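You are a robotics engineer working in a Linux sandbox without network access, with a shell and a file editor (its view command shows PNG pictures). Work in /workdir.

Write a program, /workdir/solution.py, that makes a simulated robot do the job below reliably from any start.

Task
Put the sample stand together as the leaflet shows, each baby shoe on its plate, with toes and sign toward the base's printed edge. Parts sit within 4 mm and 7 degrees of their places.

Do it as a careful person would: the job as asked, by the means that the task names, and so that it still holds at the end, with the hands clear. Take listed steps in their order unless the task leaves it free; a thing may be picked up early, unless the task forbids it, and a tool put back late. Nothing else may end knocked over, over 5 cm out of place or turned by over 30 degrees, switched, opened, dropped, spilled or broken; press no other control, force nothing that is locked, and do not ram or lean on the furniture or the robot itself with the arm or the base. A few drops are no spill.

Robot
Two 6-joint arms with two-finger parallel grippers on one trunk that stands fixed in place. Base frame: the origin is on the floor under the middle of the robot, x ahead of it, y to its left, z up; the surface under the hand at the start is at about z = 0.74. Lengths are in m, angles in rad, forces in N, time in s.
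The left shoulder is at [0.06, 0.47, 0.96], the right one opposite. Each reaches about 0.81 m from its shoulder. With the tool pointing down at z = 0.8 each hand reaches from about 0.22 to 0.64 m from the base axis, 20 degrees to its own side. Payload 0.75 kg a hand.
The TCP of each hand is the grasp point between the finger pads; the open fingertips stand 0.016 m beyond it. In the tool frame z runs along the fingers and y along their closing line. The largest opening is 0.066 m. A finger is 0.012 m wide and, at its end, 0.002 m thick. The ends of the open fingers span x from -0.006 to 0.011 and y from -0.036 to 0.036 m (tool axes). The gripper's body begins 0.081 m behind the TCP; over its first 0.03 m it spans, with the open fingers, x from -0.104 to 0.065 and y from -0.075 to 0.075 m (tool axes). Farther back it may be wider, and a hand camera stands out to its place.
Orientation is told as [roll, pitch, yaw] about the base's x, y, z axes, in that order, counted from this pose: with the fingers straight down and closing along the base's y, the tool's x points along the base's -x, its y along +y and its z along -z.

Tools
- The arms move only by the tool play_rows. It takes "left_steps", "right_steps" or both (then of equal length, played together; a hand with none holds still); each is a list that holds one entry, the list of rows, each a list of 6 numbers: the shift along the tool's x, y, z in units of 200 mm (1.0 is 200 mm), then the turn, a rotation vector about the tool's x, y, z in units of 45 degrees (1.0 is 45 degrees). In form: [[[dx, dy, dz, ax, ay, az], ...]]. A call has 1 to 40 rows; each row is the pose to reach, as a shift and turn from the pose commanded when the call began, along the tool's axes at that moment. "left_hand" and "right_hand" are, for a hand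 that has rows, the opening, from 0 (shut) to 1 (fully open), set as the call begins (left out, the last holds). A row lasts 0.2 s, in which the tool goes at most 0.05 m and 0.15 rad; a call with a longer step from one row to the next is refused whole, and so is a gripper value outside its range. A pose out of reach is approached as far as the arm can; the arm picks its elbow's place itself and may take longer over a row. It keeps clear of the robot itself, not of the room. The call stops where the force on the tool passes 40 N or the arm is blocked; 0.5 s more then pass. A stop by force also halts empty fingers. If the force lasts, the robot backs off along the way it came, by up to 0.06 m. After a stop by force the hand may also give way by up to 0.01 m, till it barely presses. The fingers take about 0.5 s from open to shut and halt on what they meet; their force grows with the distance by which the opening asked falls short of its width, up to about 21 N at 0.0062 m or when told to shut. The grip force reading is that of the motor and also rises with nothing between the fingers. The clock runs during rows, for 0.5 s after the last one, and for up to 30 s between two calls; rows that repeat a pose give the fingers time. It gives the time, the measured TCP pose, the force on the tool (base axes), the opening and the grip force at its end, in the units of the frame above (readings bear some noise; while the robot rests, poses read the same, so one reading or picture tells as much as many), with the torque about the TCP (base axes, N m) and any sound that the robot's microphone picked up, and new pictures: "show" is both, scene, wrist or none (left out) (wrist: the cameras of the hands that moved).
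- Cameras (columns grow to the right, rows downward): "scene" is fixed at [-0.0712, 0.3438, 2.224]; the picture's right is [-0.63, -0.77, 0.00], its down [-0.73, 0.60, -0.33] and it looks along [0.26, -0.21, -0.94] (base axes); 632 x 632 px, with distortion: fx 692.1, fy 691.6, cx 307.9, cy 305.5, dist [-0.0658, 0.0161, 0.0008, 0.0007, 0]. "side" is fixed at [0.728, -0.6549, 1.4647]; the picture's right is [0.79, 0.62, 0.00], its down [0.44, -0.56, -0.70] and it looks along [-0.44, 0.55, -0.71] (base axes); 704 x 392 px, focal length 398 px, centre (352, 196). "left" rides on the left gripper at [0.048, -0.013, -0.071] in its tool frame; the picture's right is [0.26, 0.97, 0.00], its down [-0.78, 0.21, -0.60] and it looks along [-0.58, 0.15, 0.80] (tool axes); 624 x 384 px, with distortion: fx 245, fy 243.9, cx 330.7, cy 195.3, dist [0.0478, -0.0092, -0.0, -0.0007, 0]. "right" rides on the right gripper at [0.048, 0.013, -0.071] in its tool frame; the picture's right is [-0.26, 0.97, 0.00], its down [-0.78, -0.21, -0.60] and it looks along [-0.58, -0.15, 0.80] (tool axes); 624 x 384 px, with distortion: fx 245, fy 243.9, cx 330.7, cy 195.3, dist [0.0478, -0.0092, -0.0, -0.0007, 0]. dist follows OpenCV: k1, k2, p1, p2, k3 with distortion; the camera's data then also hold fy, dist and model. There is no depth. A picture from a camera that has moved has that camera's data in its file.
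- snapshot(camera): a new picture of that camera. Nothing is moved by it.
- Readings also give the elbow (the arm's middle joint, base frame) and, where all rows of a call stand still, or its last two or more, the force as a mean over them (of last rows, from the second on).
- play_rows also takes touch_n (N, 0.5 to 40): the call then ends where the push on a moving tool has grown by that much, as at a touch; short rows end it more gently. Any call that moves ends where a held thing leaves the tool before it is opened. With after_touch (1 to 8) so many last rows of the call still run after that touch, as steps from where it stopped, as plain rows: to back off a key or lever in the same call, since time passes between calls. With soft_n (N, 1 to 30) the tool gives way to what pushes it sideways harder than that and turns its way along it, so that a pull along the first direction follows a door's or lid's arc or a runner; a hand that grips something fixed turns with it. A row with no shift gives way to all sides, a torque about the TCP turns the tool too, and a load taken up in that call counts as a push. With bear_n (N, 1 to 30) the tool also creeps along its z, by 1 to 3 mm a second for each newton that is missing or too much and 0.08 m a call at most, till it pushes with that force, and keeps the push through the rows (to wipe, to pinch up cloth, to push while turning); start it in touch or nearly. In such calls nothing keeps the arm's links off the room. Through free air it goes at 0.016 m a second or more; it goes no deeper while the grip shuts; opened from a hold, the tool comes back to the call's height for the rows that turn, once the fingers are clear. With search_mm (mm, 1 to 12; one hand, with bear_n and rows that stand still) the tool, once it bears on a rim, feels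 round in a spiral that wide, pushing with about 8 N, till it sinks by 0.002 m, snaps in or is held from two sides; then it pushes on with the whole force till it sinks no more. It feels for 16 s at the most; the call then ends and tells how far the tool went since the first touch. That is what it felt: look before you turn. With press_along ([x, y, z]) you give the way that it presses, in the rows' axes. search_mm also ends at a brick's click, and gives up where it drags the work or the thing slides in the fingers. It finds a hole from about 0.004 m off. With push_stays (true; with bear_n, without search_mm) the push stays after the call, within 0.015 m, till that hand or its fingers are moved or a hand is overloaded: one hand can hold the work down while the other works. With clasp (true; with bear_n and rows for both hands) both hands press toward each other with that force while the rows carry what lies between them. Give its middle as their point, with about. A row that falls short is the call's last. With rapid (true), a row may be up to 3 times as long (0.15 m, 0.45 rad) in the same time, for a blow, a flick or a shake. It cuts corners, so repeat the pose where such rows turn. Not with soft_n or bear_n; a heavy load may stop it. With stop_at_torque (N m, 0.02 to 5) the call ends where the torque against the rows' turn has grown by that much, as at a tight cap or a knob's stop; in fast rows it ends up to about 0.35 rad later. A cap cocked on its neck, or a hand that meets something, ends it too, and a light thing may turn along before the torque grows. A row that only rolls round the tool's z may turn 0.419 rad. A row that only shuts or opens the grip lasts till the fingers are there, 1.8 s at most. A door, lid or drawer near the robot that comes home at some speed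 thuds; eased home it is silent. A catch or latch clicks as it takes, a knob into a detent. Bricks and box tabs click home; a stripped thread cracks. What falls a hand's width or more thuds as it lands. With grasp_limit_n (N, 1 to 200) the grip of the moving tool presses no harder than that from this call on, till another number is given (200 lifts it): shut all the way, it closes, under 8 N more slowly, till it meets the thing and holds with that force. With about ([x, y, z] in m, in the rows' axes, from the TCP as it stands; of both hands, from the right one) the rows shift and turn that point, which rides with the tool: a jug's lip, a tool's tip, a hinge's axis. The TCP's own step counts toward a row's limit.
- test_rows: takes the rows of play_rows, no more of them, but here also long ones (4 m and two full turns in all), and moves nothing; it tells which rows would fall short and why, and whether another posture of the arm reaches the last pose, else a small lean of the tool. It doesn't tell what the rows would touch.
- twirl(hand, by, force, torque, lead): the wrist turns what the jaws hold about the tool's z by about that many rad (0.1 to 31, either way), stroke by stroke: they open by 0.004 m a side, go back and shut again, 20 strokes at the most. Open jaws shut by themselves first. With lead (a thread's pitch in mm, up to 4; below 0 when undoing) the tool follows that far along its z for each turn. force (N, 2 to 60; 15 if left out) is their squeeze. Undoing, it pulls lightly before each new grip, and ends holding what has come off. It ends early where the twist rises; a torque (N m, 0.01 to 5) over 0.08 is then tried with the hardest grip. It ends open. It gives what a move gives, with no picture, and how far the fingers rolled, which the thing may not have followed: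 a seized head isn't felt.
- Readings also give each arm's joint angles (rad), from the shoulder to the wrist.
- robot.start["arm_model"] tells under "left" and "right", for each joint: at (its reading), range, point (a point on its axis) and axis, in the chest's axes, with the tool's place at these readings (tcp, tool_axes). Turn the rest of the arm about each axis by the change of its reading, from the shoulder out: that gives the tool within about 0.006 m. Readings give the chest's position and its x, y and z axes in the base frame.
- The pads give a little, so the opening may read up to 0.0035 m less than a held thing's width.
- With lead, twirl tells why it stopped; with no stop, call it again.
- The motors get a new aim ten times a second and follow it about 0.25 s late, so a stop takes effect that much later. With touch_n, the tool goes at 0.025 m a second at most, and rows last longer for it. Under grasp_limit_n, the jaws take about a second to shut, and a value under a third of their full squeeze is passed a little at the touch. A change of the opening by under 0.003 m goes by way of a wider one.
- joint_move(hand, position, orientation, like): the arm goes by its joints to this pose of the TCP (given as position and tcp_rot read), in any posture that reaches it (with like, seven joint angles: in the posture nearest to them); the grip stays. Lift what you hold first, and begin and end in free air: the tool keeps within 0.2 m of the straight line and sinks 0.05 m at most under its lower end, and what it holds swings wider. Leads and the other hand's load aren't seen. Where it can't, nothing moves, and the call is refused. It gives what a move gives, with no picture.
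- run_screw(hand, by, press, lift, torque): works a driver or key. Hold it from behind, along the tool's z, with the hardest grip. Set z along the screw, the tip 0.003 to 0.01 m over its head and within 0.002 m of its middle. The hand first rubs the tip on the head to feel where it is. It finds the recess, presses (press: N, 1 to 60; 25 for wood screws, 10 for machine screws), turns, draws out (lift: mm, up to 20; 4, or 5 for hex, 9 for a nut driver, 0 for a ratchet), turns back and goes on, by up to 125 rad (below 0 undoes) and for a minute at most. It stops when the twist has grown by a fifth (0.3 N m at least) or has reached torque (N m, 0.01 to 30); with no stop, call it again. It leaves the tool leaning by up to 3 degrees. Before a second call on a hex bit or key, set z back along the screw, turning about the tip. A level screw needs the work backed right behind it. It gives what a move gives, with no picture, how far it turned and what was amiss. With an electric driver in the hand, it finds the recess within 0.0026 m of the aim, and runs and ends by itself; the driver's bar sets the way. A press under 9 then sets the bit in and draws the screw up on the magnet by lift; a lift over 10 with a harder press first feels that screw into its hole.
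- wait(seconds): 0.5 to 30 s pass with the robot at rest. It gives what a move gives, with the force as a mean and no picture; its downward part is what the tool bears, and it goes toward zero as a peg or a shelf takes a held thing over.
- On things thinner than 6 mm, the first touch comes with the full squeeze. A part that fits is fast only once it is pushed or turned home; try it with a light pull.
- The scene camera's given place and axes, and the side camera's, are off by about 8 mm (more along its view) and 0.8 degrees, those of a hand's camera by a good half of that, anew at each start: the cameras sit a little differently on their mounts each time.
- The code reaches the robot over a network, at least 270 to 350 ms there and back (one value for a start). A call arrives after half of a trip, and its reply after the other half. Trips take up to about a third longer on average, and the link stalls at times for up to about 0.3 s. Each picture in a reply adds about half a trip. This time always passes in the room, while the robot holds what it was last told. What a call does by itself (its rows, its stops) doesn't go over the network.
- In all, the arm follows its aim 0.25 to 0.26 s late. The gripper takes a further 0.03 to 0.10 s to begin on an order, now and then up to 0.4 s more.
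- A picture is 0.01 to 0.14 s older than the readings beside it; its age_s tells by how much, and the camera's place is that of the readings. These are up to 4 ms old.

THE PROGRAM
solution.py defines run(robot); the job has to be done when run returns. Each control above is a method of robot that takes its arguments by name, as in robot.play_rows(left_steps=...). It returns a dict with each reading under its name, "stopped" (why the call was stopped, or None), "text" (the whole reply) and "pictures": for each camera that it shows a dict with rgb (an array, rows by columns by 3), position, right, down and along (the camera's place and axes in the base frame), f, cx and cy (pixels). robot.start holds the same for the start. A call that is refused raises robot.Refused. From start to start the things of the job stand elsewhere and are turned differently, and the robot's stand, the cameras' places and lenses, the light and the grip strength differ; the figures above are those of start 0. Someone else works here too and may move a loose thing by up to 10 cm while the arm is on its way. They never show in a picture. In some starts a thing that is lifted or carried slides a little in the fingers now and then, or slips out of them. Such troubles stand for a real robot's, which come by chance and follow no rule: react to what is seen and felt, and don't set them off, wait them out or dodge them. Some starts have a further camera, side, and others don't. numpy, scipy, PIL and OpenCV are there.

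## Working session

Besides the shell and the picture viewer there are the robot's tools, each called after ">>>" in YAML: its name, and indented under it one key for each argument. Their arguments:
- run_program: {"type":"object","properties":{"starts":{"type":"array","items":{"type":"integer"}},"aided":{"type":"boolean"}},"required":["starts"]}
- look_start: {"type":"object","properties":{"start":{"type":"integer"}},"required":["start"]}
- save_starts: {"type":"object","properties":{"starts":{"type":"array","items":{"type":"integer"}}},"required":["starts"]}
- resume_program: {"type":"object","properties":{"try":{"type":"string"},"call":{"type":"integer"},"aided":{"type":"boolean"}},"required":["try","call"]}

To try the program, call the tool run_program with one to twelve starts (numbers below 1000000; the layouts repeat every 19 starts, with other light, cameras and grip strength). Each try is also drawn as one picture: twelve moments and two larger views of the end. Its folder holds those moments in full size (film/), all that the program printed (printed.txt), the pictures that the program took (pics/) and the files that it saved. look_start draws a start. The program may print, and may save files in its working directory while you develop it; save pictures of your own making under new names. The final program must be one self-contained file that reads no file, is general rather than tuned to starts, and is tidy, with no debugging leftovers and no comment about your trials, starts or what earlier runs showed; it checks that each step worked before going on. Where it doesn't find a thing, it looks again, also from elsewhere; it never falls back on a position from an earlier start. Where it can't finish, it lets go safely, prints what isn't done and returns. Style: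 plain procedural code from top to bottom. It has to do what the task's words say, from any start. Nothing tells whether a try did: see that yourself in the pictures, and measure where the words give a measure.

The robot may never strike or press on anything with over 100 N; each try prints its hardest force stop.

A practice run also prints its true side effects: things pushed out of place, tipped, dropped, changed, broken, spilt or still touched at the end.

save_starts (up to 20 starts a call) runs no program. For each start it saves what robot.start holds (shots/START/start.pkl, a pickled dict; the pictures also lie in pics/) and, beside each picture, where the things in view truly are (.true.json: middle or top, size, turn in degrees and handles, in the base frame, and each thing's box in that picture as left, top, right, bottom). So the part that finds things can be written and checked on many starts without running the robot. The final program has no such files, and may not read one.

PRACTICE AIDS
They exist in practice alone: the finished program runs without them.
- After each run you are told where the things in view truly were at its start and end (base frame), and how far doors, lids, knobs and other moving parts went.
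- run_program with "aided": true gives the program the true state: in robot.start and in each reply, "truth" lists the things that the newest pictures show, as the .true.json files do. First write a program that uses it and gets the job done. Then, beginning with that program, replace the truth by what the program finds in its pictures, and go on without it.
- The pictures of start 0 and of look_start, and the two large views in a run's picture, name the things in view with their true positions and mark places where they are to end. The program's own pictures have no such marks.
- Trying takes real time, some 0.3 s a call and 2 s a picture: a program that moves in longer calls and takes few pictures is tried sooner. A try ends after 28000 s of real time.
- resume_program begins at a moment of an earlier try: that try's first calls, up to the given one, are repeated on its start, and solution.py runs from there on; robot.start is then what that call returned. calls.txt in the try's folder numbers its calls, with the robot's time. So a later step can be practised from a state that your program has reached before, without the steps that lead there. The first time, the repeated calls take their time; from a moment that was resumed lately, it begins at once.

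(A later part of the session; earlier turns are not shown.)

>>> run_program:
  starts: [1007,1008,1009,1010,1011,1012,1013,1014,1015,1016,1017,1018]

```text
start 1007: the program ran to its end; ended at 1484 s after 459 calls; force stops 0; side effects: none; picture: runs/033_start1007/film.png
truly, at the start (base frame, m): stand base middle [0.457, 0.142, 0.752], turned -100.0 degrees; short post middle [0.396, 0.504, 0.767], turned -14.0 degrees; shoe plate middle [0.298, 0.606, 0.752], turned -144.0 degrees; yellow baby shoe middle [0.348, -0.195, 0.773], turned -107.0 degrees; medium post middle [0.495, 0.392, 0.787], turned -87.0 degrees; shoe plate middle [0.288, 0.455, 0.752], turned 99.0 degrees; pink baby shoe middle [0.338, -0.377, 0.773], turned 91.0 degrees; long post middle [0.489, 0.492, 0.802], turned -87.0 degrees; shoe plate middle [0.319, 0.364, 0.752], turned -88.0 degrees; light blue baby shoe middle [0.301, -0.084, 0.773], turned -78.0 degrees; sign post middle [0.467, 0.349, 0.831], turned -179.0 degrees; purple sign middle [0.491, -0.133, 0.781], turned -107.0 degrees; shoe strap middle [0.355, -0.197, 0.79], turned to -0.0 degrees (shut 0.0, open 110.0); shoe strap middle [0.331, -0.377, 0.79], turned to -0.0 degrees (shut 0.0, open 110.0); shoe strap middle [0.309, -0.083, 0.79], turned to -0.0 degrees (shut 0.0, open 110.0); post rack middle [0.491, 0.467, 0.75], turned -87.0 degrees
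truly, at the end (base frame, m): stand base middle [0.457, 0.142, 0.752], turned -100.0 degrees; short post middle [0.451, 0.245, 0.773], turned -10.0 degrees; shoe plate middle [0.452, 0.245, 0.799], turned 81.0 degrees; yellow baby shoe middle [0.454, 0.245, 0.839], turned 80.0 degrees; medium post middle [0.433, 0.147, 0.788], turned -100.0 degrees; shoe plate middle [0.416, 0.048, 0.859], turned 80.0 degrees; pink baby shoe middle [0.437, 0.147, 0.869], turned 80.0 degrees; long post middle [0.415, 0.048, 0.803], turned 80.0 degrees; shoe plate middle [0.434, 0.147, 0.829], turned 81.0 degrees; light blue baby shoe middle [0.418, 0.048, 0.899], turned 81.0 degrees; sign post middle [0.538, 0.128, 0.837], turned 80.0 degrees; purple sign middle [0.538, 0.127, 0.951], turned -100.0 degrees; post rack middle [0.49, 0.467, 0.75], turned -87.0 degrees; shoe strap middle [0.447, 0.246, 0.856], turned to -0.0 degrees (shut 0.0, open 110.0)
truly, parts that move: shoe strap turns from 0 (shut) to 110 (open) degrees: -0 at the start, -0 to -0 on the way, -0 at the end; shoe strap turns from 0 (shut) to 110 (open) degrees: -0 at the start, -0 to -0 on the way, -0 at the end; shoe strap turns from 0 (shut) to 110 (open) degrees: -0 at the start, -0 to -0 on the way, -0 at the end; shoe strap turns from 0 (shut) to 110 (open) degrees: -0 at the start, -0 to -0 on the way, -0 at the end; shoe strap turns from 0 (shut) to 110 (open) degrees: -0 at the start, -0 to -0 on the way, -0 at the end; shoe strap turns from 0 (shut) to 110 (open) degrees: -0 at the start, -0 to -0 on the way, -0 at the end; shoe strap turns from 0 (shut) to 110 (open) degrees: -0 at the start, -0 to -0 on the way, -0 at the end; shoe strap turns from 0 (shut) to 110 (open) degrees: -0 at the start, -0 to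 -0 on the way, -0 at the end
the stand is put together

start 1008: the program ran to its end; ended at 1186 s after 415 calls; force stops 0; side effects: none; picture: runs/033_start1008/film.png
truly, at the start (base frame, m): stand base middle [0.339, 0.204, 0.752], turned -93.0 degrees; short post middle [0.504, 0.296, 0.767], turned 8.0 degrees; shoe plate middle [0.282, 0.609, 0.752], turned -74.0 degrees; yellow baby shoe middle [0.359, -0.108, 0.773], turned 55.0 degrees; medium post middle [0.582, 0.39, 0.787], turned -84.0 degrees; shoe plate middle [0.317, 0.507, 0.752], turned -94.0 degrees; pink baby shoe middle [0.374, -0.323, 0.773], turned 95.0 degrees; long post middle [0.571, 0.489, 0.802], turned -84.0 degrees; shoe plate middle [0.39, 0.409, 0.752], turned -89.0 degrees; light blue baby shoe middle [0.54, 0.054, 0.773], turned 1.0 degrees; sign post middle [0.422, 0.722, 0.831], turned -135.0 degrees; purple sign middle [0.519, -0.102, 0.781], turned -123.0 degrees; shoe strap middle [0.353, -0.104, 0.79], turned to -0.0 degrees (shut 0.0, open 110.0); shoe strap middle [0.366, -0.324, 0.79], turned to -0.0 degrees (shut 0.0, open 110.0); sign block middle [0.519, -0.102, 0.749], turned -123.0 degrees; shoe strap middle [0.54, 0.061, 0.79], turned to -0.0 degrees (shut 0.0, open 110.0)
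truly, at the end (base frame, m): stand base middle [0.339, 0.203, 0.752], turned -93.0 degrees; short post middle [0.32, 0.305, 0.773], turned 87.0 degrees; shoe plate middle [0.31, 0.105, 0.859], turned 88.0 degrees; yellow baby shoe middle [0.324, 0.305, 0.839], turned 87.0 degrees; medium post middle [0.314, 0.205, 0.788], turned 87.0 degrees; shoe plate middle [0.32, 0.305, 0.799], turned 87.0 degrees; pink baby shoe middle [0.319, 0.205, 0.869], turned 86.0 degrees; long post middle [0.309, 0.105, 0.803], turned 87.0 degrees; shoe plate middle [0.315, 0.205, 0.829], turned 87.0 degrees; light blue baby shoe middle [0.312, 0.106, 0.899], turned 87.0 degrees; sign post middle [0.421, 0.199, 0.837], turned -93.0 degrees; purple sign middle [0.421, 0.2, 0.951], turned -93.0 degrees; shoe strap middle [0.316, 0.305, 0.856], turned to -0.0 degrees (shut 0.0, open 110.0); shoe strap middle [0.312, 0.206, 0.886], turned to -0.0 degrees (shut 0.0, open 110.0); post rack middle [0.574, 0.464, 0.75], turned -84.0 degrees
truly, parts that move: shoe strap turns from 0 (shut) to 110 (open) degrees: -0 at the start, -0 to -0 on the way, -0 at the end; shoe strap turns from 0 (shut) to 110 (open) degrees: -0 at the start, -0 to -0 on the way, -0 at the end; shoe strap turns from 0 (shut) to 110 (open) degrees: -0 at the start, -0 to -0 on the way, -0 at the end; shoe strap turns from 0 (shut) to 110 (open) degrees: -0 at the start, -0 to -0 on the way, -0 at the end; shoe strap turns from 0 (shut) to 110 (open) degrees: -0 at the start, -0 to -0 on the way, -0 at the end; shoe strap turns from 0 (shut) to 110 (open) degrees: -0 at the start, -0 to -0 on the way, -0 at the end; shoe strap turns from 0 (shut) to 110 (open) degrees: -0 at the start, -0 to -0 on the way, -0 at the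 end; shoe strap turns from 0 (shut) to 110 (open) degrees: -0 at the start, -0 to -0 on the way, -0 at the end
the stand is put together

start 1009: the program ran to its end; ended at 1227 s after 397 calls; force stops 0; side effects: none; picture: runs/033_start1009/film.png
truly, at the start (base frame, m): stand base middle [0.359, 0.325, 0.752], turned -107.0 degrees; short post middle [0.424, 0.58, 0.767], turned -148.0 degrees; shoe plate middle [0.408, 0.854, 0.752], turned 90.0 degrees; yellow baby shoe middle [0.598, 0.17, 0.773], turned 1.0 degrees; medium post middle [0.577, 0.607, 0.787], turned -79.0 degrees; shoe plate middle [0.258, 0.713, 0.752], turned -13.0 degrees; pink baby shoe middle [0.294, -0.159, 0.773], turned -61.0 degrees; long post middle [0.558, 0.705, 0.802], turned -79.0 degrees; shoe plate middle [0.263, 0.561, 0.752], turned -90.0 degrees; light blue baby shoe middle [0.345, -0.026, 0.773], turned -106.0 degrees; sign post middle [0.628, 0.482, 0.831], turned 1.0 degrees; purple sign middle [0.506, 0.009, 0.781], turned -87.0 degrees; shoe strap middle [0.352, -0.028, 0.79], turned to -0.0 degrees (shut 0.0, open 110.0); shoe strap middle [0.301, -0.156, 0.79], turned to -0.0 degrees (shut 0.0, open 110.0); sign block middle [0.506, 0.009, 0.749], turned -87.0 degrees; shoe strap middle [0.598, 0.177, 0.79], turned to -0.0 degrees (shut 0.0, open 110.0)
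truly, at the end (base frame, m): stand base middle [0.359, 0.325, 0.752], turned -107.0 degrees; short post middle [0.364, 0.428, 0.773], turned -17.0 degrees; shoe plate middle [0.365, 0.428, 0.799], turned 73.0 degrees; yellow baby shoe middle [0.367, 0.428, 0.839], turned 73.0 degrees; medium post middle [0.335, 0.333, 0.788], turned 163.0 degrees; shoe plate middle [0.336, 0.333, 0.829], turned 73.0 degrees; pink baby shoe middle [0.34, 0.332, 0.869], turned 73.0 degrees; long post middle [0.306, 0.237, 0.803], turned 73.0 degrees; shoe plate middle [0.307, 0.237, 0.859], turned 73.0 degrees; light blue baby shoe middle [0.31, 0.235, 0.899], turned 74.0 degrees; sign post middle [0.437, 0.301, 0.837], turned 73.0 degrees; purple sign middle [0.437, 0.3, 0.951], turned -107.0 degrees; shoe strap middle [0.36, 0.431, 0.856], turned to -0.0 degrees (shut 0.0, open 110.0); shoe strap middle [0.333, 0.334, 0.886], turned to -0.0 degrees (shut 0.0, open 110.0); shoe strap middle [0.303, 0.238, 0.916], turned to -0.0 degrees (shut 0.0, open 110.0)
truly, parts that move: shoe strap turns from 0 (shut) to 110 (open) degrees: -0 at the start, -0 to -0 on the way, -0 at the end; shoe strap turns from 0 (shut) to 110 (open) degrees: -0 at the start, -0 to -0 on the way, -0 at the end; shoe strap turns from 0 (shut) to 110 (open) degrees: -0 at the start, -0 to -0 on the way, -0 at the end; shoe strap turns from 0 (shut) to 110 (open) degrees: -0 at the start, -0 to -0 on the way, -0 at the end; shoe strap turns from 0 (shut) to 110 (open) degrees: -0 at the start, -0 to -0 on the way, -0 at the end; shoe strap turns from 0 (shut) to 110 (open) degrees: -0 at the start, -0 to -0 on the way, -0 at the end; shoe strap turns from 0 (shut) to 110 (open) degrees: -0 at the start, -0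 to -0 on the way, -0 at the end; shoe strap turns from 0 (shut) to 110 (open) degrees: -0 at the start, -0 to -0 on the way, -0 at the end
the stand is put together

start 1010: the program ran to its end; ended at 1319 s after 436 calls; force stops 0; side effects: none; picture: runs/033_start1010/film.png
truly, at the start (base frame, m): stand base middle [0.481, 0.246, 0.752], turned -86.0 degrees; short post middle [0.623, 0.32, 0.767], turned 108.0 degrees; shoe plate middle [0.487, 0.705, 0.752], turned -3.0 degrees; yellow baby shoe middle [0.406, -0.088, 0.773], turned -83.0 degrees; medium post middle [0.599, 0.496, 0.787], turned -86.0 degrees; shoe plate middle [0.427, 0.574, 0.752], turned -87.0 degrees; pink baby shoe middle [0.459, -0.224, 0.773], turned 159.0 degrees; long post middle [0.593, 0.596, 0.802], turned -86.0 degrees; shoe plate middle [0.457, 0.464, 0.752], turned -85.0 degrees; light blue baby shoe middle [0.362, 0.02, 0.773], turned -83.0 degrees; sign post middle [0.759, 0.423, 0.831], turned -13.0 degrees; purple sign middle [0.584, -0.085, 0.781], turned -106.0 degrees; shoe strap middle [0.369, 0.021, 0.79], turned to -0.0 degrees (shut 0.0, open 110.0); shoe strap middle [0.413, -0.088, 0.79], turned to -0.0 degrees (shut 0.0, open 110.0); shoe strap middle [0.456, -0.231, 0.79], turned to -0.0 degrees (shut 0.0, open 110.0); post rack middle [0.594, 0.571, 0.75], turned -86.0 degrees
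truly, at the end (base frame, m): stand base middle [0.481, 0.246, 0.752], turned -86.0 degrees; short post middle [0.449, 0.343, 0.773], turned -176.0 degrees; shoe plate middle [0.45, 0.344, 0.799], turned 94.0 degrees; yellow baby shoe middle [0.454, 0.344, 0.839], turned 94.0 degrees; medium post middle [0.456, 0.244, 0.788], turned 94.0 degrees; shoe plate middle [0.464, 0.144, 0.859], turned 94.0 degrees; pink baby shoe middle [0.461, 0.245, 0.869], turned 93.0 degrees; long post middle [0.463, 0.144, 0.803], turned -176.0 degrees; shoe plate middle [0.457, 0.244, 0.829], turned 94.0 degrees; light blue baby shoe middle [0.467, 0.145, 0.899], turned 94.0 degrees; sign post middle [0.563, 0.251, 0.837], turned -86.0 degrees; purple sign middle [0.563, 0.251, 0.951], turned -86.0 degrees; shoe strap middle [0.447, 0.343, 0.856], turned to -0.0 degrees (shut 0.0, open 110.0); shoe strap middle [0.453, 0.245, 0.886], turned to -0.0 degrees (shut 0.0, open 110.0)
truly, parts that move: shoe strap turns from 0 (shut) to 110 (open) degrees: -0 at the start, -0 to -0 on the way, -0 at the end; shoe strap turns from 0 (shut) to 110 (open) degrees: -0 at the start, -0 to -0 on the way, -0 at the end; shoe strap turns from 0 (shut) to 110 (open) degrees: -0 at the start, -0 to -0 on the way, -0 at the end; shoe strap turns from 0 (shut) to 110 (open) degrees: -0 at the start, -0 to -0 on the way, -0 at the end; shoe strap turns from 0 (shut) to 110 (open) degrees: -0 at the start, -0 to -0 on the way, -0 at the end; shoe strap turns from 0 (shut) to 110 (open) degrees: -0 at the start, -0 to -0 on the way, -0 at the end; shoe strap turns from 0 (shut) to 110 (open) degrees: -0 at the start, -0 to -0 on the way, -0 at the end; shoe strap turns from 0 (shut) to 110 (open) degrees: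 -0 at the start, -0 to -0 on the way, -0 at the end
the right hand was stopped: stopped in row 8 (right hand): the held thing left the tool; the commanded pose is now the measured one
the stand is put together

start 1011: the program ran to its end; ended at 1293 s after 425 calls; force stops 0; side effects: none; picture: runs/033_start1011/film.png
truly, at the start (base frame, m): stand base middle [0.513, 0.208, 0.752], turned 173.0 degrees; short post middle [0.569, 0.692, 0.767], turned -108.0 degrees; shoe plate middle [0.412, 0.732, 0.752], turned 93.0 degrees; yellow baby shoe middle [0.434, -0.069, 0.773], turned -86.0 degrees; medium post middle [0.716, 0.478, 0.787], turned -81.0 degrees; shoe plate middle [0.385, 0.581, 0.752], turned 60.0 degrees; pink baby shoe middle [0.449, -0.212, 0.773], turned -135.0 degrees; long post middle [0.7, 0.577, 0.802], turned -81.0 degrees; shoe plate middle [0.552, 0.435, 0.752], turned -95.0 degrees; light blue baby shoe middle [0.386, 0.035, 0.773], turned -85.0 degrees; sign post middle [0.598, 0.589, 0.831], turned 81.0 degrees; purple sign middle [0.596, -0.082, 0.781], turned -80.0 degrees; shoe strap middle [0.394, 0.035, 0.79], turned to -0.0 degrees (shut 0.0, open 110.0); shoe strap middle [0.441, -0.068, 0.79], turned to -0.0 degrees (shut 0.0, open 110.0); shoe strap middle [0.454, -0.217, 0.79], turned to -0.0 degrees (shut 0.0, open 110.0); sign block middle [0.596, -0.082, 0.749], turned -80.0 degrees
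truly, at the end (base frame, m): stand base middle [0.513, 0.208, 0.752], turned 173.0 degrees; short post middle [0.615, 0.22, 0.773], turned -97.0 degrees; shoe plate middle [0.615, 0.219, 0.799], turned -7.0 degrees; yellow baby shoe middle [0.615, 0.217, 0.839], turned -7.0 degrees; medium post middle [0.516, 0.233, 0.788], turned 173.0 degrees; shoe plate middle [0.417, 0.245, 0.859], turned -6.0 degrees; pink baby shoe middle [0.517, 0.228, 0.869], turned -8.0 degrees; long post middle [0.417, 0.245, 0.803], turned -7.0 degrees; shoe plate middle [0.516, 0.232, 0.829], turned -6.0 degrees; light blue baby shoe middle [0.417, 0.241, 0.899], turned -6.0 degrees; sign post middle [0.502, 0.127, 0.837], turned -7.0 degrees; purple sign middle [0.503, 0.126, 0.951], turned 173.0 degrees; shoe strap middle [0.418, 0.248, 0.916], turned to -0.0 degrees (shut 0.0, open 110.0); shoe strap middle [0.518, 0.235, 0.886], turned to -0.0 degrees (shut 0.0, open 110.0)
truly, parts that move: shoe strap turns from 0 (shut) to 110 (open) degrees: -0 at the start, -0 to -0 on the way, -0 at the end; shoe strap turns from 0 (shut) to 110 (open) degrees: -0 at the start, -0 to -0 on the way, -0 at the end; shoe strap turns from 0 (shut) to 110 (open) degrees: -0 at the start, -0 to -0 on the way, -0 at the end; shoe strap turns from 0 (shut) to 110 (open) degrees: -0 at the start, -0 to -0 on the way, -0 at the end; shoe strap turns from 0 (shut) to 110 (open) degrees: -0 at the start, -0 to -0 on the way, -0 at the end; shoe strap turns from 0 (shut) to 110 (open) degrees: -0 at the start, -0 to -0 on the way, -0 at the end; shoe strap turns from 0 (shut) to 110 (open) degrees: -0 at the start, -0 to -0 on the way, -0 at the end; shoe strap turns from 0 (shut) to 110 (open) degrees: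 -0 at the start, -0 to -0 on the way, -0 at the end
the stand is put together

start 1012: the program ran to its end; ended at 1313 s after 430 calls; force stops 0; side effects: none; picture: runs/033_start1012/film.png
truly, at the start (base frame, m): stand base middle [0.337, 0.136, 0.752], turned -93.0 degrees; short post middle [0.506, 0.298, 0.767], turned -82.0 degrees; shoe plate middle [0.377, 0.597, 0.752], turned 2.0 degrees; yellow baby shoe middle [0.263, -0.165, 0.773], turned -86.0 degrees; medium post middle [0.504, 0.395, 0.787], turned -90.0 degrees; shoe plate middle [0.595, 0.264, 0.752], turned -173.0 degrees; pink baby shoe middle [0.384, -0.337, 0.773], turned -169.0 degrees; long post middle [0.503, 0.495, 0.802], turned -90.0 degrees; shoe plate middle [0.275, 0.397, 0.752], turned -103.0 degrees; light blue baby shoe middle [0.305, -0.069, 0.773], turned -89.0 degrees; sign post middle [0.428, 0.485, 0.831], turned -93.0 degrees; purple sign middle [0.493, -0.123, 0.781], turned -103.0 degrees; shoe strap middle [0.386, -0.344, 0.79], turned to -0.0 degrees (shut 0.0, open 110.0); shoe strap middle [0.271, -0.164, 0.79], turned to -0.0 degrees (shut 0.0, open 110.0); sign block middle [0.493, -0.123, 0.749], turned -103.0 degrees; shoe strap middle [0.312, -0.069, 0.79], turned to -0.0 degrees (shut 0.0, open 110.0)
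truly, at the end (base frame, m): stand base middle [0.337, 0.136, 0.752], turned -93.0 degrees; short post middle [0.317, 0.237, 0.773], turned 177.0 degrees; shoe plate middle [0.314, 0.137, 0.829], turned 87.0 degrees; yellow baby shoe middle [0.321, 0.236, 0.839], turned 87.0 degrees; medium post middle [0.313, 0.137, 0.788], turned 87.0 degrees; shoe plate middle [0.318, 0.237, 0.799], turned 87.0 degrees; pink baby shoe middle [0.317, 0.137, 0.869], turned 86.0 degrees; long post middle [0.308, 0.037, 0.803], turned 177.0 degrees; shoe plate middle [0.309, 0.038, 0.859], turned 87.0 degrees; light blue baby shoe middle [0.313, 0.037, 0.899], turned 88.0 degrees; sign post middle [0.42, 0.132, 0.837], turned -93.0 degrees; purple sign middle [0.419, 0.132, 0.951], turned -92.0 degrees; shoe strap middle [0.314, 0.237, 0.856], turned to -0.0 degrees (shut 0.0, open 110.0); post rack middle [0.503, 0.47, 0.75], turned -90.0 degrees
truly, parts that move: shoe strap turns from 0 (shut) to 110 (open) degrees: -0 at the start, -0 to -0 on the way, -0 at the end; shoe strap turns from 0 (shut) to 110 (open) degrees: -0 at the start, -0 to -0 on the way, -0 at the end; shoe strap turns from 0 (shut) to 110 (open) degrees: -0 at the start, -0 to -0 on the way, -0 at the end; shoe strap turns from 0 (shut) to 110 (open) degrees: -0 at the start, -0 to -0 on the way, -0 at the end; shoe strap turns from 0 (shut) to 110 (open) degrees: -0 at the start, -0 to -0 on the way, -0 at the end; shoe strap turns from 0 (shut) to 110 (open) degrees: -0 at the start, -0 to -0 on the way, -0 at the end; shoe strap turns from 0 (shut) to 110 (open) degrees: -0 at the start, -0 to -0 on the way, -0 at the end; shoe strap turns from 0 (shut) to 110 (open) degrees: -0 at the start, -0 to -0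 on the way, -0 at the end
the right hand was stopped: stopped in row 16 (right hand): the held thing left the tool; the commanded pose is now the measured one
the stand is put together

start 1013: the program ran to its end; ended at 1248 s after 427 calls; force stops 0; side effects: none; picture: runs/033_start1013/film.png
truly, at the start (base frame, m): stand base middle [0.439, 0.109, 0.752], turned -2.0 degrees; short post middle [0.42, 0.512, 0.767], turned 58.0 degrees; shoe plate middle [0.272, 0.633, 0.752], turned -10.0 degrees; yellow baby shoe middle [0.301, -0.178, 0.773], turned -83.0 degrees; medium post middle [0.649, 0.341, 0.787], turned -59.0 degrees; shoe plate middle [0.269, 0.452, 0.752], turned -98.0 degrees; pink baby shoe middle [0.344, -0.307, 0.773], turned -72.0 degrees; long post middle [0.597, 0.426, 0.802], turned -59.0 degrees; shoe plate middle [0.27, 0.278, 0.752], turned 85.0 degrees; light blue baby shoe middle [0.294, -0.07, 0.773], turned -81.0 degrees; sign post middle [0.505, 0.606, 0.831], turned 101.0 degrees; purple sign middle [0.511, -0.161, 0.781], turned -109.0 degrees; shoe strap middle [0.351, -0.305, 0.79], turned to -0.0 degrees (shut 0.0, open 110.0); shoe strap middle [0.309, -0.177, 0.79], turned to -0.0 degrees (shut 0.0, open 110.0); shoe strap middle [0.302, -0.069, 0.79], turned to -0.0 degrees (shut 0.0, open 110.0); sign block middle [0.511, -0.161, 0.749], turned -109.0 degrees
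truly, at the end (base frame, m): stand base middle [0.439, 0.109, 0.752], turned -2.0 degrees; short post middle [0.339, 0.088, 0.773], turned -2.0 degrees; shoe plate middle [0.339, 0.089, 0.799], turned 179.0 degrees; yellow baby shoe middle [0.338, 0.09, 0.839], turned 178.0 degrees; medium post middle [0.439, 0.084, 0.788], turned -92.0 degrees; shoe plate middle [0.539, 0.082, 0.859], turned 178.0 degrees; pink baby shoe middle [0.439, 0.088, 0.869], turned 179.0 degrees; long post middle [0.539, 0.081, 0.803], turned -92.0 degrees; shoe plate middle [0.438, 0.085, 0.829], turned 178.0 degrees; light blue baby shoe middle [0.539, 0.085, 0.899], turned 178.0 degrees; sign post middle [0.442, 0.191, 0.837], turned -2.0 degrees; purple sign middle [0.442, 0.191, 0.951], turned -2.0 degrees
truly, parts that move: shoe strap turns from 0 (shut) to 110 (open) degrees: -0 at the start, -0 to -0 on the way, -0 at the end; shoe strap turns from 0 (shut) to 110 (open) degrees: -0 at the start, -0 to -0 on the way, -0 at the end; shoe strap turns from 0 (shut) to 110 (open) degrees: -0 at the start, -0 to -0 on the way, -0 at the end; shoe strap turns from 0 (shut) to 110 (open) degrees: -0 at the start, -0 to -0 on the way, -0 at the end; shoe strap turns from 0 (shut) to 110 (open) degrees: 0.1 at the start, 0.1 to 0.1 on the way, 0.1 at the end; shoe strap turns from 0 (shut) to 110 (open) degrees: 0 at the start, 0 to 0 on the way, 0 at the end; shoe strap turns from 0 (shut) to 110 (open) degrees: 0 at the start, 0 to 0 on the way, 0 at the end; shoe strap turns from 0 (shut) to 110 (open) degrees: 0 at the start, 0 to 0 on the way, 0 at the end
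the stand is put together

start 1014: the program ran to its end; ended at 1319 s after 428 calls; force stops 0; side effects: none; picture: runs/033_start1014/film.png
truly, at the start (base frame, m): stand base middle [0.53, 0.14, 0.752], turned 97.0 degrees; short post middle [0.451, 0.388, 0.767], turned 42.0 degrees; shoe plate middle [0.359, 0.494, 0.752], turned -57.0 degrees; yellow baby shoe middle [0.345, -0.163, 0.773], turned 85.0 degrees; medium post middle [0.532, 0.352, 0.787], turned -89.0 degrees; shoe plate middle [0.372, 0.671, 0.752], turned -90.0 degrees; pink baby shoe middle [0.416, -0.333, 0.773], turned -94.0 degrees; long post middle [0.529, 0.452, 0.802], turned -89.0 degrees; shoe plate middle [0.329, 0.138, 0.752], turned -180.0 degrees; light blue baby shoe middle [0.311, -0.06, 0.773], turned -92.0 degrees; sign post middle [0.733, 0.409, 0.831], turned -29.0 degrees; purple sign middle [0.572, -0.145, 0.781], turned -74.0 degrees; shoe strap middle [0.338, -0.162, 0.79], turned to -0.0 degrees (shut 0.0, open 110.0); shoe strap middle [0.318, -0.06, 0.79], turned to -0.0 degrees (shut 0.0, open 110.0); shoe strap middle [0.424, -0.333, 0.79], turned to -0.0 degrees (shut 0.0, open 110.0); sign block middle [0.572, -0.145, 0.749], turned -74.0 degrees
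truly, at the end (base frame, m): stand base middle [0.53, 0.14, 0.752], turned 97.0 degrees; short post middle [0.568, 0.044, 0.773], turned -83.0 degrees; shoe plate middle [0.541, 0.242, 0.859], turned -83.0 degrees; yellow baby shoe middle [0.563, 0.042, 0.839], turned -83.0 degrees; medium post middle [0.555, 0.143, 0.788], turned 97.0 degrees; shoe plate middle [0.554, 0.143, 0.829], turned -83.0 degrees; pink baby shoe middle [0.551, 0.143, 0.869], turned -83.0 degrees; long post middle [0.542, 0.243, 0.803], turned 97.0 degrees; shoe plate middle [0.567, 0.043, 0.799], turned -82.0 degrees; light blue baby shoe middle [0.538, 0.243, 0.899], turned -83.0 degrees; sign post middle [0.449, 0.13, 0.837], turned -83.0 degrees; purple sign middle [0.449, 0.13, 0.951], turned 97.0 degrees; shoe strap middle [0.546, 0.243, 0.916], turned to -0.0 degrees (shut 0.0, open 110.0); post rack middle [0.528, 0.428, 0.75], turned -88.0 degrees
truly, parts that move: shoe strap turns from 0 (shut) to 110 (open) degrees: -0 at the start, -0 to -0 on the way, -0 at the end; shoe strap turns from 0 (shut) to 110 (open) degrees: -0 at the start, -0 to -0 on the way, -0 at the end; shoe strap turns from 0 (shut) to 110 (open) degrees: -0 at the start, -0 to -0 on the way, -0 at the end; shoe strap turns from 0 (shut) to 110 (open) degrees: -0 at the start, -0 to -0 on the way, -0 at the end; shoe strap turns from 0 (shut) to 110 (open) degrees: -0 at the start, -0 to -0 on the way, -0 at the end; shoe strap turns from 0 (shut) to 110 (open) degrees: -0 at the start, -0 to -0 on the way, -0 at the end; shoe strap turns from 0 (shut) to 110 (open) degrees: -0 at the start, -0 to -0 on the way, -0 at the end; shoe strap turns from 0 (shut) to 110 (open) degrees: -0 at the start, -0 to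 -0 on the way, -0 at the end
the blue shoe isn't seen where it was
the stand is put together

start 1015: the program ran to its end; ended at 1351 s after 463 calls; force stops 0; side effects: none; picture: runs/033_start1015/film.png
truly, at the start (base frame, m): stand base middle [0.49, 0.189, 0.752], turned -13.0 degrees; short post middle [0.788, 0.308, 0.767], turned -57.0 degrees; shoe plate middle [0.463, 0.686, 0.752], turned 121.0 degrees; yellow baby shoe middle [0.402, -0.125, 0.773], turned -90.0 degrees; medium post middle [0.595, 0.445, 0.787], turned -90.0 degrees; shoe plate middle [0.459, 0.549, 0.752], turned -112.0 degrees; pink baby shoe middle [0.467, -0.244, 0.773], turned -79.0 degrees; long post middle [0.595, 0.545, 0.802], turned -90.0 degrees; shoe plate middle [0.435, 0.4, 0.752], turned -77.0 degrees; light blue baby shoe middle [0.441, 0.0, 0.773], turned -85.0 degrees; sign post middle [0.763, 0.42, 0.831], turned -6.0 degrees; purple sign middle [0.631, -0.092, 0.781], turned -76.0 degrees; shoe strap middle [0.41, -0.125, 0.79], turned to -0.0 degrees (shut 0.0, open 110.0); shoe strap middle [0.449, 0.001, 0.79], turned to -0.0 degrees (shut 0.0, open 110.0); shoe strap middle [0.475, -0.243, 0.79], turned to -0.0 degrees (shut 0.0, open 110.0); sign block middle [0.631, -0.092, 0.749], turned -76.0 degrees
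truly, at the end (base frame, m): stand base middle [0.49, 0.189, 0.752], turned -13.0 degrees; short post middle [0.388, 0.188, 0.773], turned -13.0 degrees; shoe plate middle [0.484, 0.166, 0.829], turned 168.0 degrees; yellow baby shoe middle [0.388, 0.192, 0.839], turned 167.0 degrees; medium post middle [0.485, 0.165, 0.788], turned 167.0 degrees; shoe plate middle [0.387, 0.188, 0.799], turned 167.0 degrees; pink baby shoe middle [0.485, 0.168, 0.869], turned 168.0 degrees; long post middle [0.582, 0.142, 0.803], turned 167.0 degrees; shoe plate middle [0.582, 0.143, 0.859], turned 167.0 degrees; light blue baby shoe middle [0.583, 0.146, 0.899], turned 167.0 degrees; sign post middle [0.509, 0.269, 0.837], turned -13.0 degrees; purple sign middle [0.51, 0.269, 0.951], turned -13.0 degrees
truly, parts that move: shoe strap turns from 0 (shut) to 110 (open) degrees: -0 at the start, -0 to -0 on the way, -0 at the end; shoe strap turns from 0 (shut) to 110 (open) degrees: -0 at the start, -0 to -0 on the way, -0 at the end; shoe strap turns from 0 (shut) to 110 (open) degrees: -0 at the start, -0 to -0 on the way, -0 at the end; shoe strap turns from 0 (shut) to 110 (open) degrees: -0 at the start, -0 to -0 on the way, -0 at the end; shoe strap turns from 0 (shut) to 110 (open) degrees: -0 at the start, -0 to -0 on the way, -0 at the end; shoe strap turns from 0 (shut) to 110 (open) degrees: -0 at the start, -0 to -0 on the way, -0 at the end; shoe strap turns from 0 (shut) to 110 (open) degrees: -0 at the start, -0 to -0 on the way, -0 at the end; shoe strap turns from 0 (shut) to 110 (open) degrees: -0 at the start, -0 to -0 on the way, -0 at the end
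the stand is put together

start 1016: the program ran to its end; ended at 1285 s after 424 calls; force stops 0; side effects: none; picture: runs/033_start1016/film.png
truly, at the start (base frame, m): stand base middle [0.462, 0.238, 0.752], turned -94.0 degrees; short post middle [0.464, 0.625, 0.767], turned -83.0 degrees; shoe plate middle [0.382, 0.772, 0.752], turned 121.0 degrees; yellow baby shoe middle [0.389, -0.09, 0.773], turned -102.0 degrees; medium post middle [0.61, 0.504, 0.787], turned -91.0 degrees; shoe plate middle [0.739, 0.57, 0.752], turned -16.0 degrees; pink baby shoe middle [0.478, -0.257, 0.773], turned 136.0 degrees; long post middle [0.611, 0.604, 0.802], turned -91.0 degrees; shoe plate middle [0.424, 0.475, 0.752], turned -82.0 degrees; light blue baby shoe middle [0.383, 0.022, 0.773], turned -84.0 degrees; sign post middle [0.41, 0.558, 0.831], turned -143.0 degrees; purple sign middle [0.55, -0.047, 0.781], turned -116.0 degrees; shoe strap middle [0.397, -0.092, 0.79], turned to -0.0 degrees (shut 0.0, open 110.0); shoe strap middle [0.391, 0.023, 0.79], turned to -0.0 degrees (shut 0.0, open 110.0); shoe strap middle [0.472, -0.262, 0.79], turned to -0.0 degrees (shut 0.0, open 110.0); sign block middle [0.55, -0.047, 0.749], turned -116.0 degrees
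truly, at the end (base frame, m): stand base middle [0.462, 0.238, 0.752], turned -94.0 degrees; short post middle [0.445, 0.339, 0.773], turned -94.0 degrees; shoe plate middle [0.445, 0.339, 0.799], turned 86.0 degrees; yellow baby shoe middle [0.449, 0.339, 0.839], turned 85.0 degrees; medium post middle [0.438, 0.239, 0.788], turned 86.0 degrees; shoe plate middle [0.432, 0.14, 0.859], turned 86.0 degrees; pink baby shoe middle [0.442, 0.239, 0.869], turned 86.0 degrees; long post middle [0.431, 0.14, 0.803], turned 86.0 degrees; shoe plate middle [0.439, 0.24, 0.829], turned 86.0 degrees; light blue baby shoe middle [0.435, 0.14, 0.899], turned 86.0 degrees; sign post middle [0.544, 0.232, 0.837], turned 86.0 degrees; purple sign middle [0.544, 0.232, 0.951], turned -94.0 degrees; shoe strap middle [0.441, 0.34, 0.856], turned to -0.0 degrees (shut 0.0, open 110.0); shoe strap middle [0.434, 0.239, 0.886], turned to -0.0 degrees (shut 0.0, open 110.0)
truly, parts that move: shoe strap turns from 0 (shut) to 110 (open) degrees: -0 at the start, -0 to -0 on the way, -0 at the end; shoe strap turns from 0 (shut) to 110 (open) degrees: -0 at the start, -0 to -0 on the way, -0 at the end; shoe strap turns from 0 (shut) to 110 (open) degrees: -0 at the start, -0 to -0 on the way, -0 at the end; shoe strap turns from 0 (shut) to 110 (open) degrees: -0 at the start, -0 to -0 on the way, -0 at the end; shoe strap turns from 0 (shut) to 110 (open) degrees: -0 at the start, -0 to -0 on the way, -0 at the end; shoe strap turns from 0 (shut) to 110 (open) degrees: -0 at the start, -0 to -0 on the way, -0 at the end; shoe strap turns from 0 (shut) to 110 (open) degrees: -0 at the start, -0 to -0 on the way, -0 at the end; shoe strap turns from 0 (shut) to 110 (open) degrees: -0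 at the start, -0 to -0 on the way, -0 at the end
the stand is put together

start 1017: the program ran to its end; ended at 1249 s after 420 calls; force stops 0; side effects: none; picture: runs/033_start1017/film.png
truly, at the start (base frame, m): stand base middle [0.35, 0.14, 0.752], turned -108.0 degrees; short post middle [0.53, 0.512, 0.767], turned 157.0 degrees; shoe plate middle [0.386, 0.672, 0.752], turned -127.0 degrees; yellow baby shoe middle [0.316, -0.161, 0.773], turned -72.0 degrees; medium post middle [0.585, 0.28, 0.787], turned -101.0 degrees; shoe plate middle [0.303, 0.512, 0.752], turned 23.0 degrees; pink baby shoe middle [0.374, -0.346, 0.773], turned -177.0 degrees; long post middle [0.603, 0.378, 0.802], turned -101.0 degrees; shoe plate middle [0.309, 0.376, 0.752], turned -100.0 degrees; light blue baby shoe middle [0.554, 0.03, 0.773], turned 9.0 degrees; sign post middle [0.472, 0.351, 0.831], turned 98.0 degrees; purple sign middle [0.52, -0.18, 0.781], turned -84.0 degrees; shoe strap middle [0.323, -0.159, 0.79], turned to -0.0 degrees (shut 0.0, open 110.0); shoe strap middle [0.553, 0.037, 0.79], turned to -0.0 degrees (shut 0.0, open 110.0); shoe strap middle [0.374, -0.353, 0.79], turned to -0.0 degrees (shut 0.0, open 110.0); sign block middle [0.52, -0.18, 0.749], turned -84.0 degrees
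truly, at the end (base frame, m): stand base middle [0.35, 0.14, 0.752], turned -108.0 degrees; short post middle [0.358, 0.242, 0.773], turned -108.0 degrees; shoe plate middle [0.327, 0.147, 0.829], turned 71.0 degrees; yellow baby shoe middle [0.363, 0.242, 0.839], turned 71.0 degrees; medium post middle [0.326, 0.147, 0.788], turned 161.0 degrees; shoe plate middle [0.359, 0.242, 0.799], turned 72.0 degrees; pink baby shoe middle [0.33, 0.146, 0.87], turned 71.0 degrees; long post middle [0.295, 0.052, 0.803], turned 72.0 degrees; shoe plate middle [0.295, 0.053, 0.859], turned 72.0 degrees; light blue baby shoe middle [0.298, 0.053, 0.899], turned 71.0 degrees; sign post middle [0.428, 0.114, 0.837], turned -108.0 degrees; purple sign middle [0.428, 0.114, 0.951], turned -108.0 degrees; shoe strap middle [0.356, 0.244, 0.856], turned to -0.0 degrees (shut 0.0, open 110.0)
truly, parts that move: shoe strap turns from 0 (shut) to 110 (open) degrees: -0 at the start, -0 to -0 on the way, -0 at the end; shoe strap turns from 0 (shut) to 110 (open) degrees: -0 at the start, -0 to -0 on the way, -0 at the end; shoe strap turns from 0 (shut) to 110 (open) degrees: -0 at the start, -0 to -0 on the way, -0 at the end; shoe strap turns from 0 (shut) to 110 (open) degrees: -0 at the start, -0 to -0 on the way, -0 at the end; shoe strap turns from 0 (shut) to 110 (open) degrees: -0 at the start, -0 to -0 on the way, -0 at the end; shoe strap turns from 0 (shut) to 110 (open) degrees: -0 at the start, -0 to -0 on the way, -0 at the end; shoe strap turns from 0 (shut) to 110 (open) degrees: -0 at the start, -0 to -0 on the way, -0 at the end; shoe strap turns from 0 (shut) to 110 (open) degrees: -0 at the start, -0 to -0 on the way, -0 at the end
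the stand is put together

start 1018: the program ran to its end; ended at 1333 s after 452 calls; force stops 0; side effects: none; picture: runs/033_start1018/film.png
truly, at the start (base frame, m): stand base middle [0.491, 0.26, 0.752], turned -96.0 degrees; short post middle [0.51, 0.49, 0.767], turned -30.0 degrees; shoe plate middle [0.386, 0.7, 0.752], turned -163.0 degrees; yellow baby shoe middle [0.365, -0.098, 0.773], turned -78.0 degrees; medium post middle [0.572, 0.536, 0.787], turned -96.0 degrees; shoe plate middle [0.386, 0.5, 0.752], turned -115.0 degrees; pink baby shoe middle [0.455, -0.264, 0.773], turned -121.0 degrees; long post middle [0.584, 0.635, 0.802], turned -96.0 degrees; shoe plate middle [0.699, 0.339, 0.752], turned 4.0 degrees; light blue baby shoe middle [0.394, 0.02, 0.773], turned -91.0 degrees; sign post middle [0.565, 0.466, 0.831], turned -122.0 degrees; purple sign middle [0.546, -0.085, 0.781], turned -67.0 degrees; shoe strap middle [0.373, -0.097, 0.79], turned to -0.0 degrees (shut 0.0, open 110.0); shoe strap middle [0.461, -0.268, 0.79], turned to -0.0 degrees (shut 0.0, open 110.0); shoe strap middle [0.402, 0.019, 0.79], turned to -0.0 degrees (shut 0.0, open 110.0); sign block middle [0.546, -0.085, 0.749], turned -67.0 degrees
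truly, at the end (base frame, m): stand base middle [0.491, 0.26, 0.752], turned -96.0 degrees; short post middle [0.477, 0.361, 0.773], turned 84.0 degrees; shoe plate middle [0.478, 0.361, 0.799], turned 84.0 degrees; yellow baby shoe middle [0.482, 0.361, 0.839], turned 84.0 degrees; medium post middle [0.467, 0.262, 0.788], turned 174.0 degrees; shoe plate middle [0.468, 0.263, 0.829], turned 85.0 degrees; pink baby shoe middle [0.471, 0.263, 0.869], turned 84.0 degrees; long post middle [0.456, 0.162, 0.803], turned 84.0 degrees; shoe plate middle [0.457, 0.162, 0.859], turned 84.0 degrees; light blue baby shoe middle [0.461, 0.162, 0.899], turned 84.0 degrees; sign post middle [0.573, 0.251, 0.837], turned 84.0 degrees; purple sign middle [0.573, 0.25, 0.951], turned -96.0 degrees; shoe strap middle [0.474, 0.362, 0.856], turned to -0.0 degrees (shut 0.0, open 110.0); shoe strap middle [0.464, 0.264, 0.886], turned to -0.0 degrees (shut 0.0, open 110.0); shoe strap middle [0.454, 0.163, 0.916], turned to -0.0 degrees (shut 0.0, open 110.0)
truly, parts that move: shoe strap turns from 0 (shut) to 110 (open) degrees: -0 at the start, -0 to -0 on the way, -0 at the end; shoe strap turns from 0 (shut) to 110 (open) degrees: -0 at the start, -0 to -0 on the way, -0 at the end; shoe strap turns from 0 (shut) to 110 (open) degrees: -0 at the start, -0 to -0 on the way, -0 at the end; shoe strap turns from 0 (shut) to 110 (open) degrees: -0 at the start, -0 to -0 on the way, -0 at the end; shoe strap turns from 0 (shut) to 110 (open) degrees: -0 at the start, -0 to -0 on the way, -0 at the end; shoe strap turns from 0 (shut) to 110 (open) degrees: -0 at the start, -0 to -0 on the way, -0 at the end; shoe strap turns from 0 (shut) to 110 (open) degrees: -0 at the start, -0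 to -0 on the way, -0 at the end; shoe strap turns from 0 (shut) to 110 (open) degrees: -0 at the start, -0 to -0 on the way, -0 at the end
the stand is put together
```

```bash
cd /workdir && md5sum solution.py && ls runs/033_start1010 && cat runs/033_start1010/printed.txt && grep -n "doubt(" src/*.py dev.py trace.py
```

```text
eb666795527b86e38c35902fdab80410  solution.py
calls.txt
film
film.png
pics
printed.txt
solution.py
the right hand was stopped: stopped in row 8 (right hand): the held thing left the tool; the commanded pose is now the measured one
the stand is put together
src/c_filter.py:75:def doubt(node, other):
```

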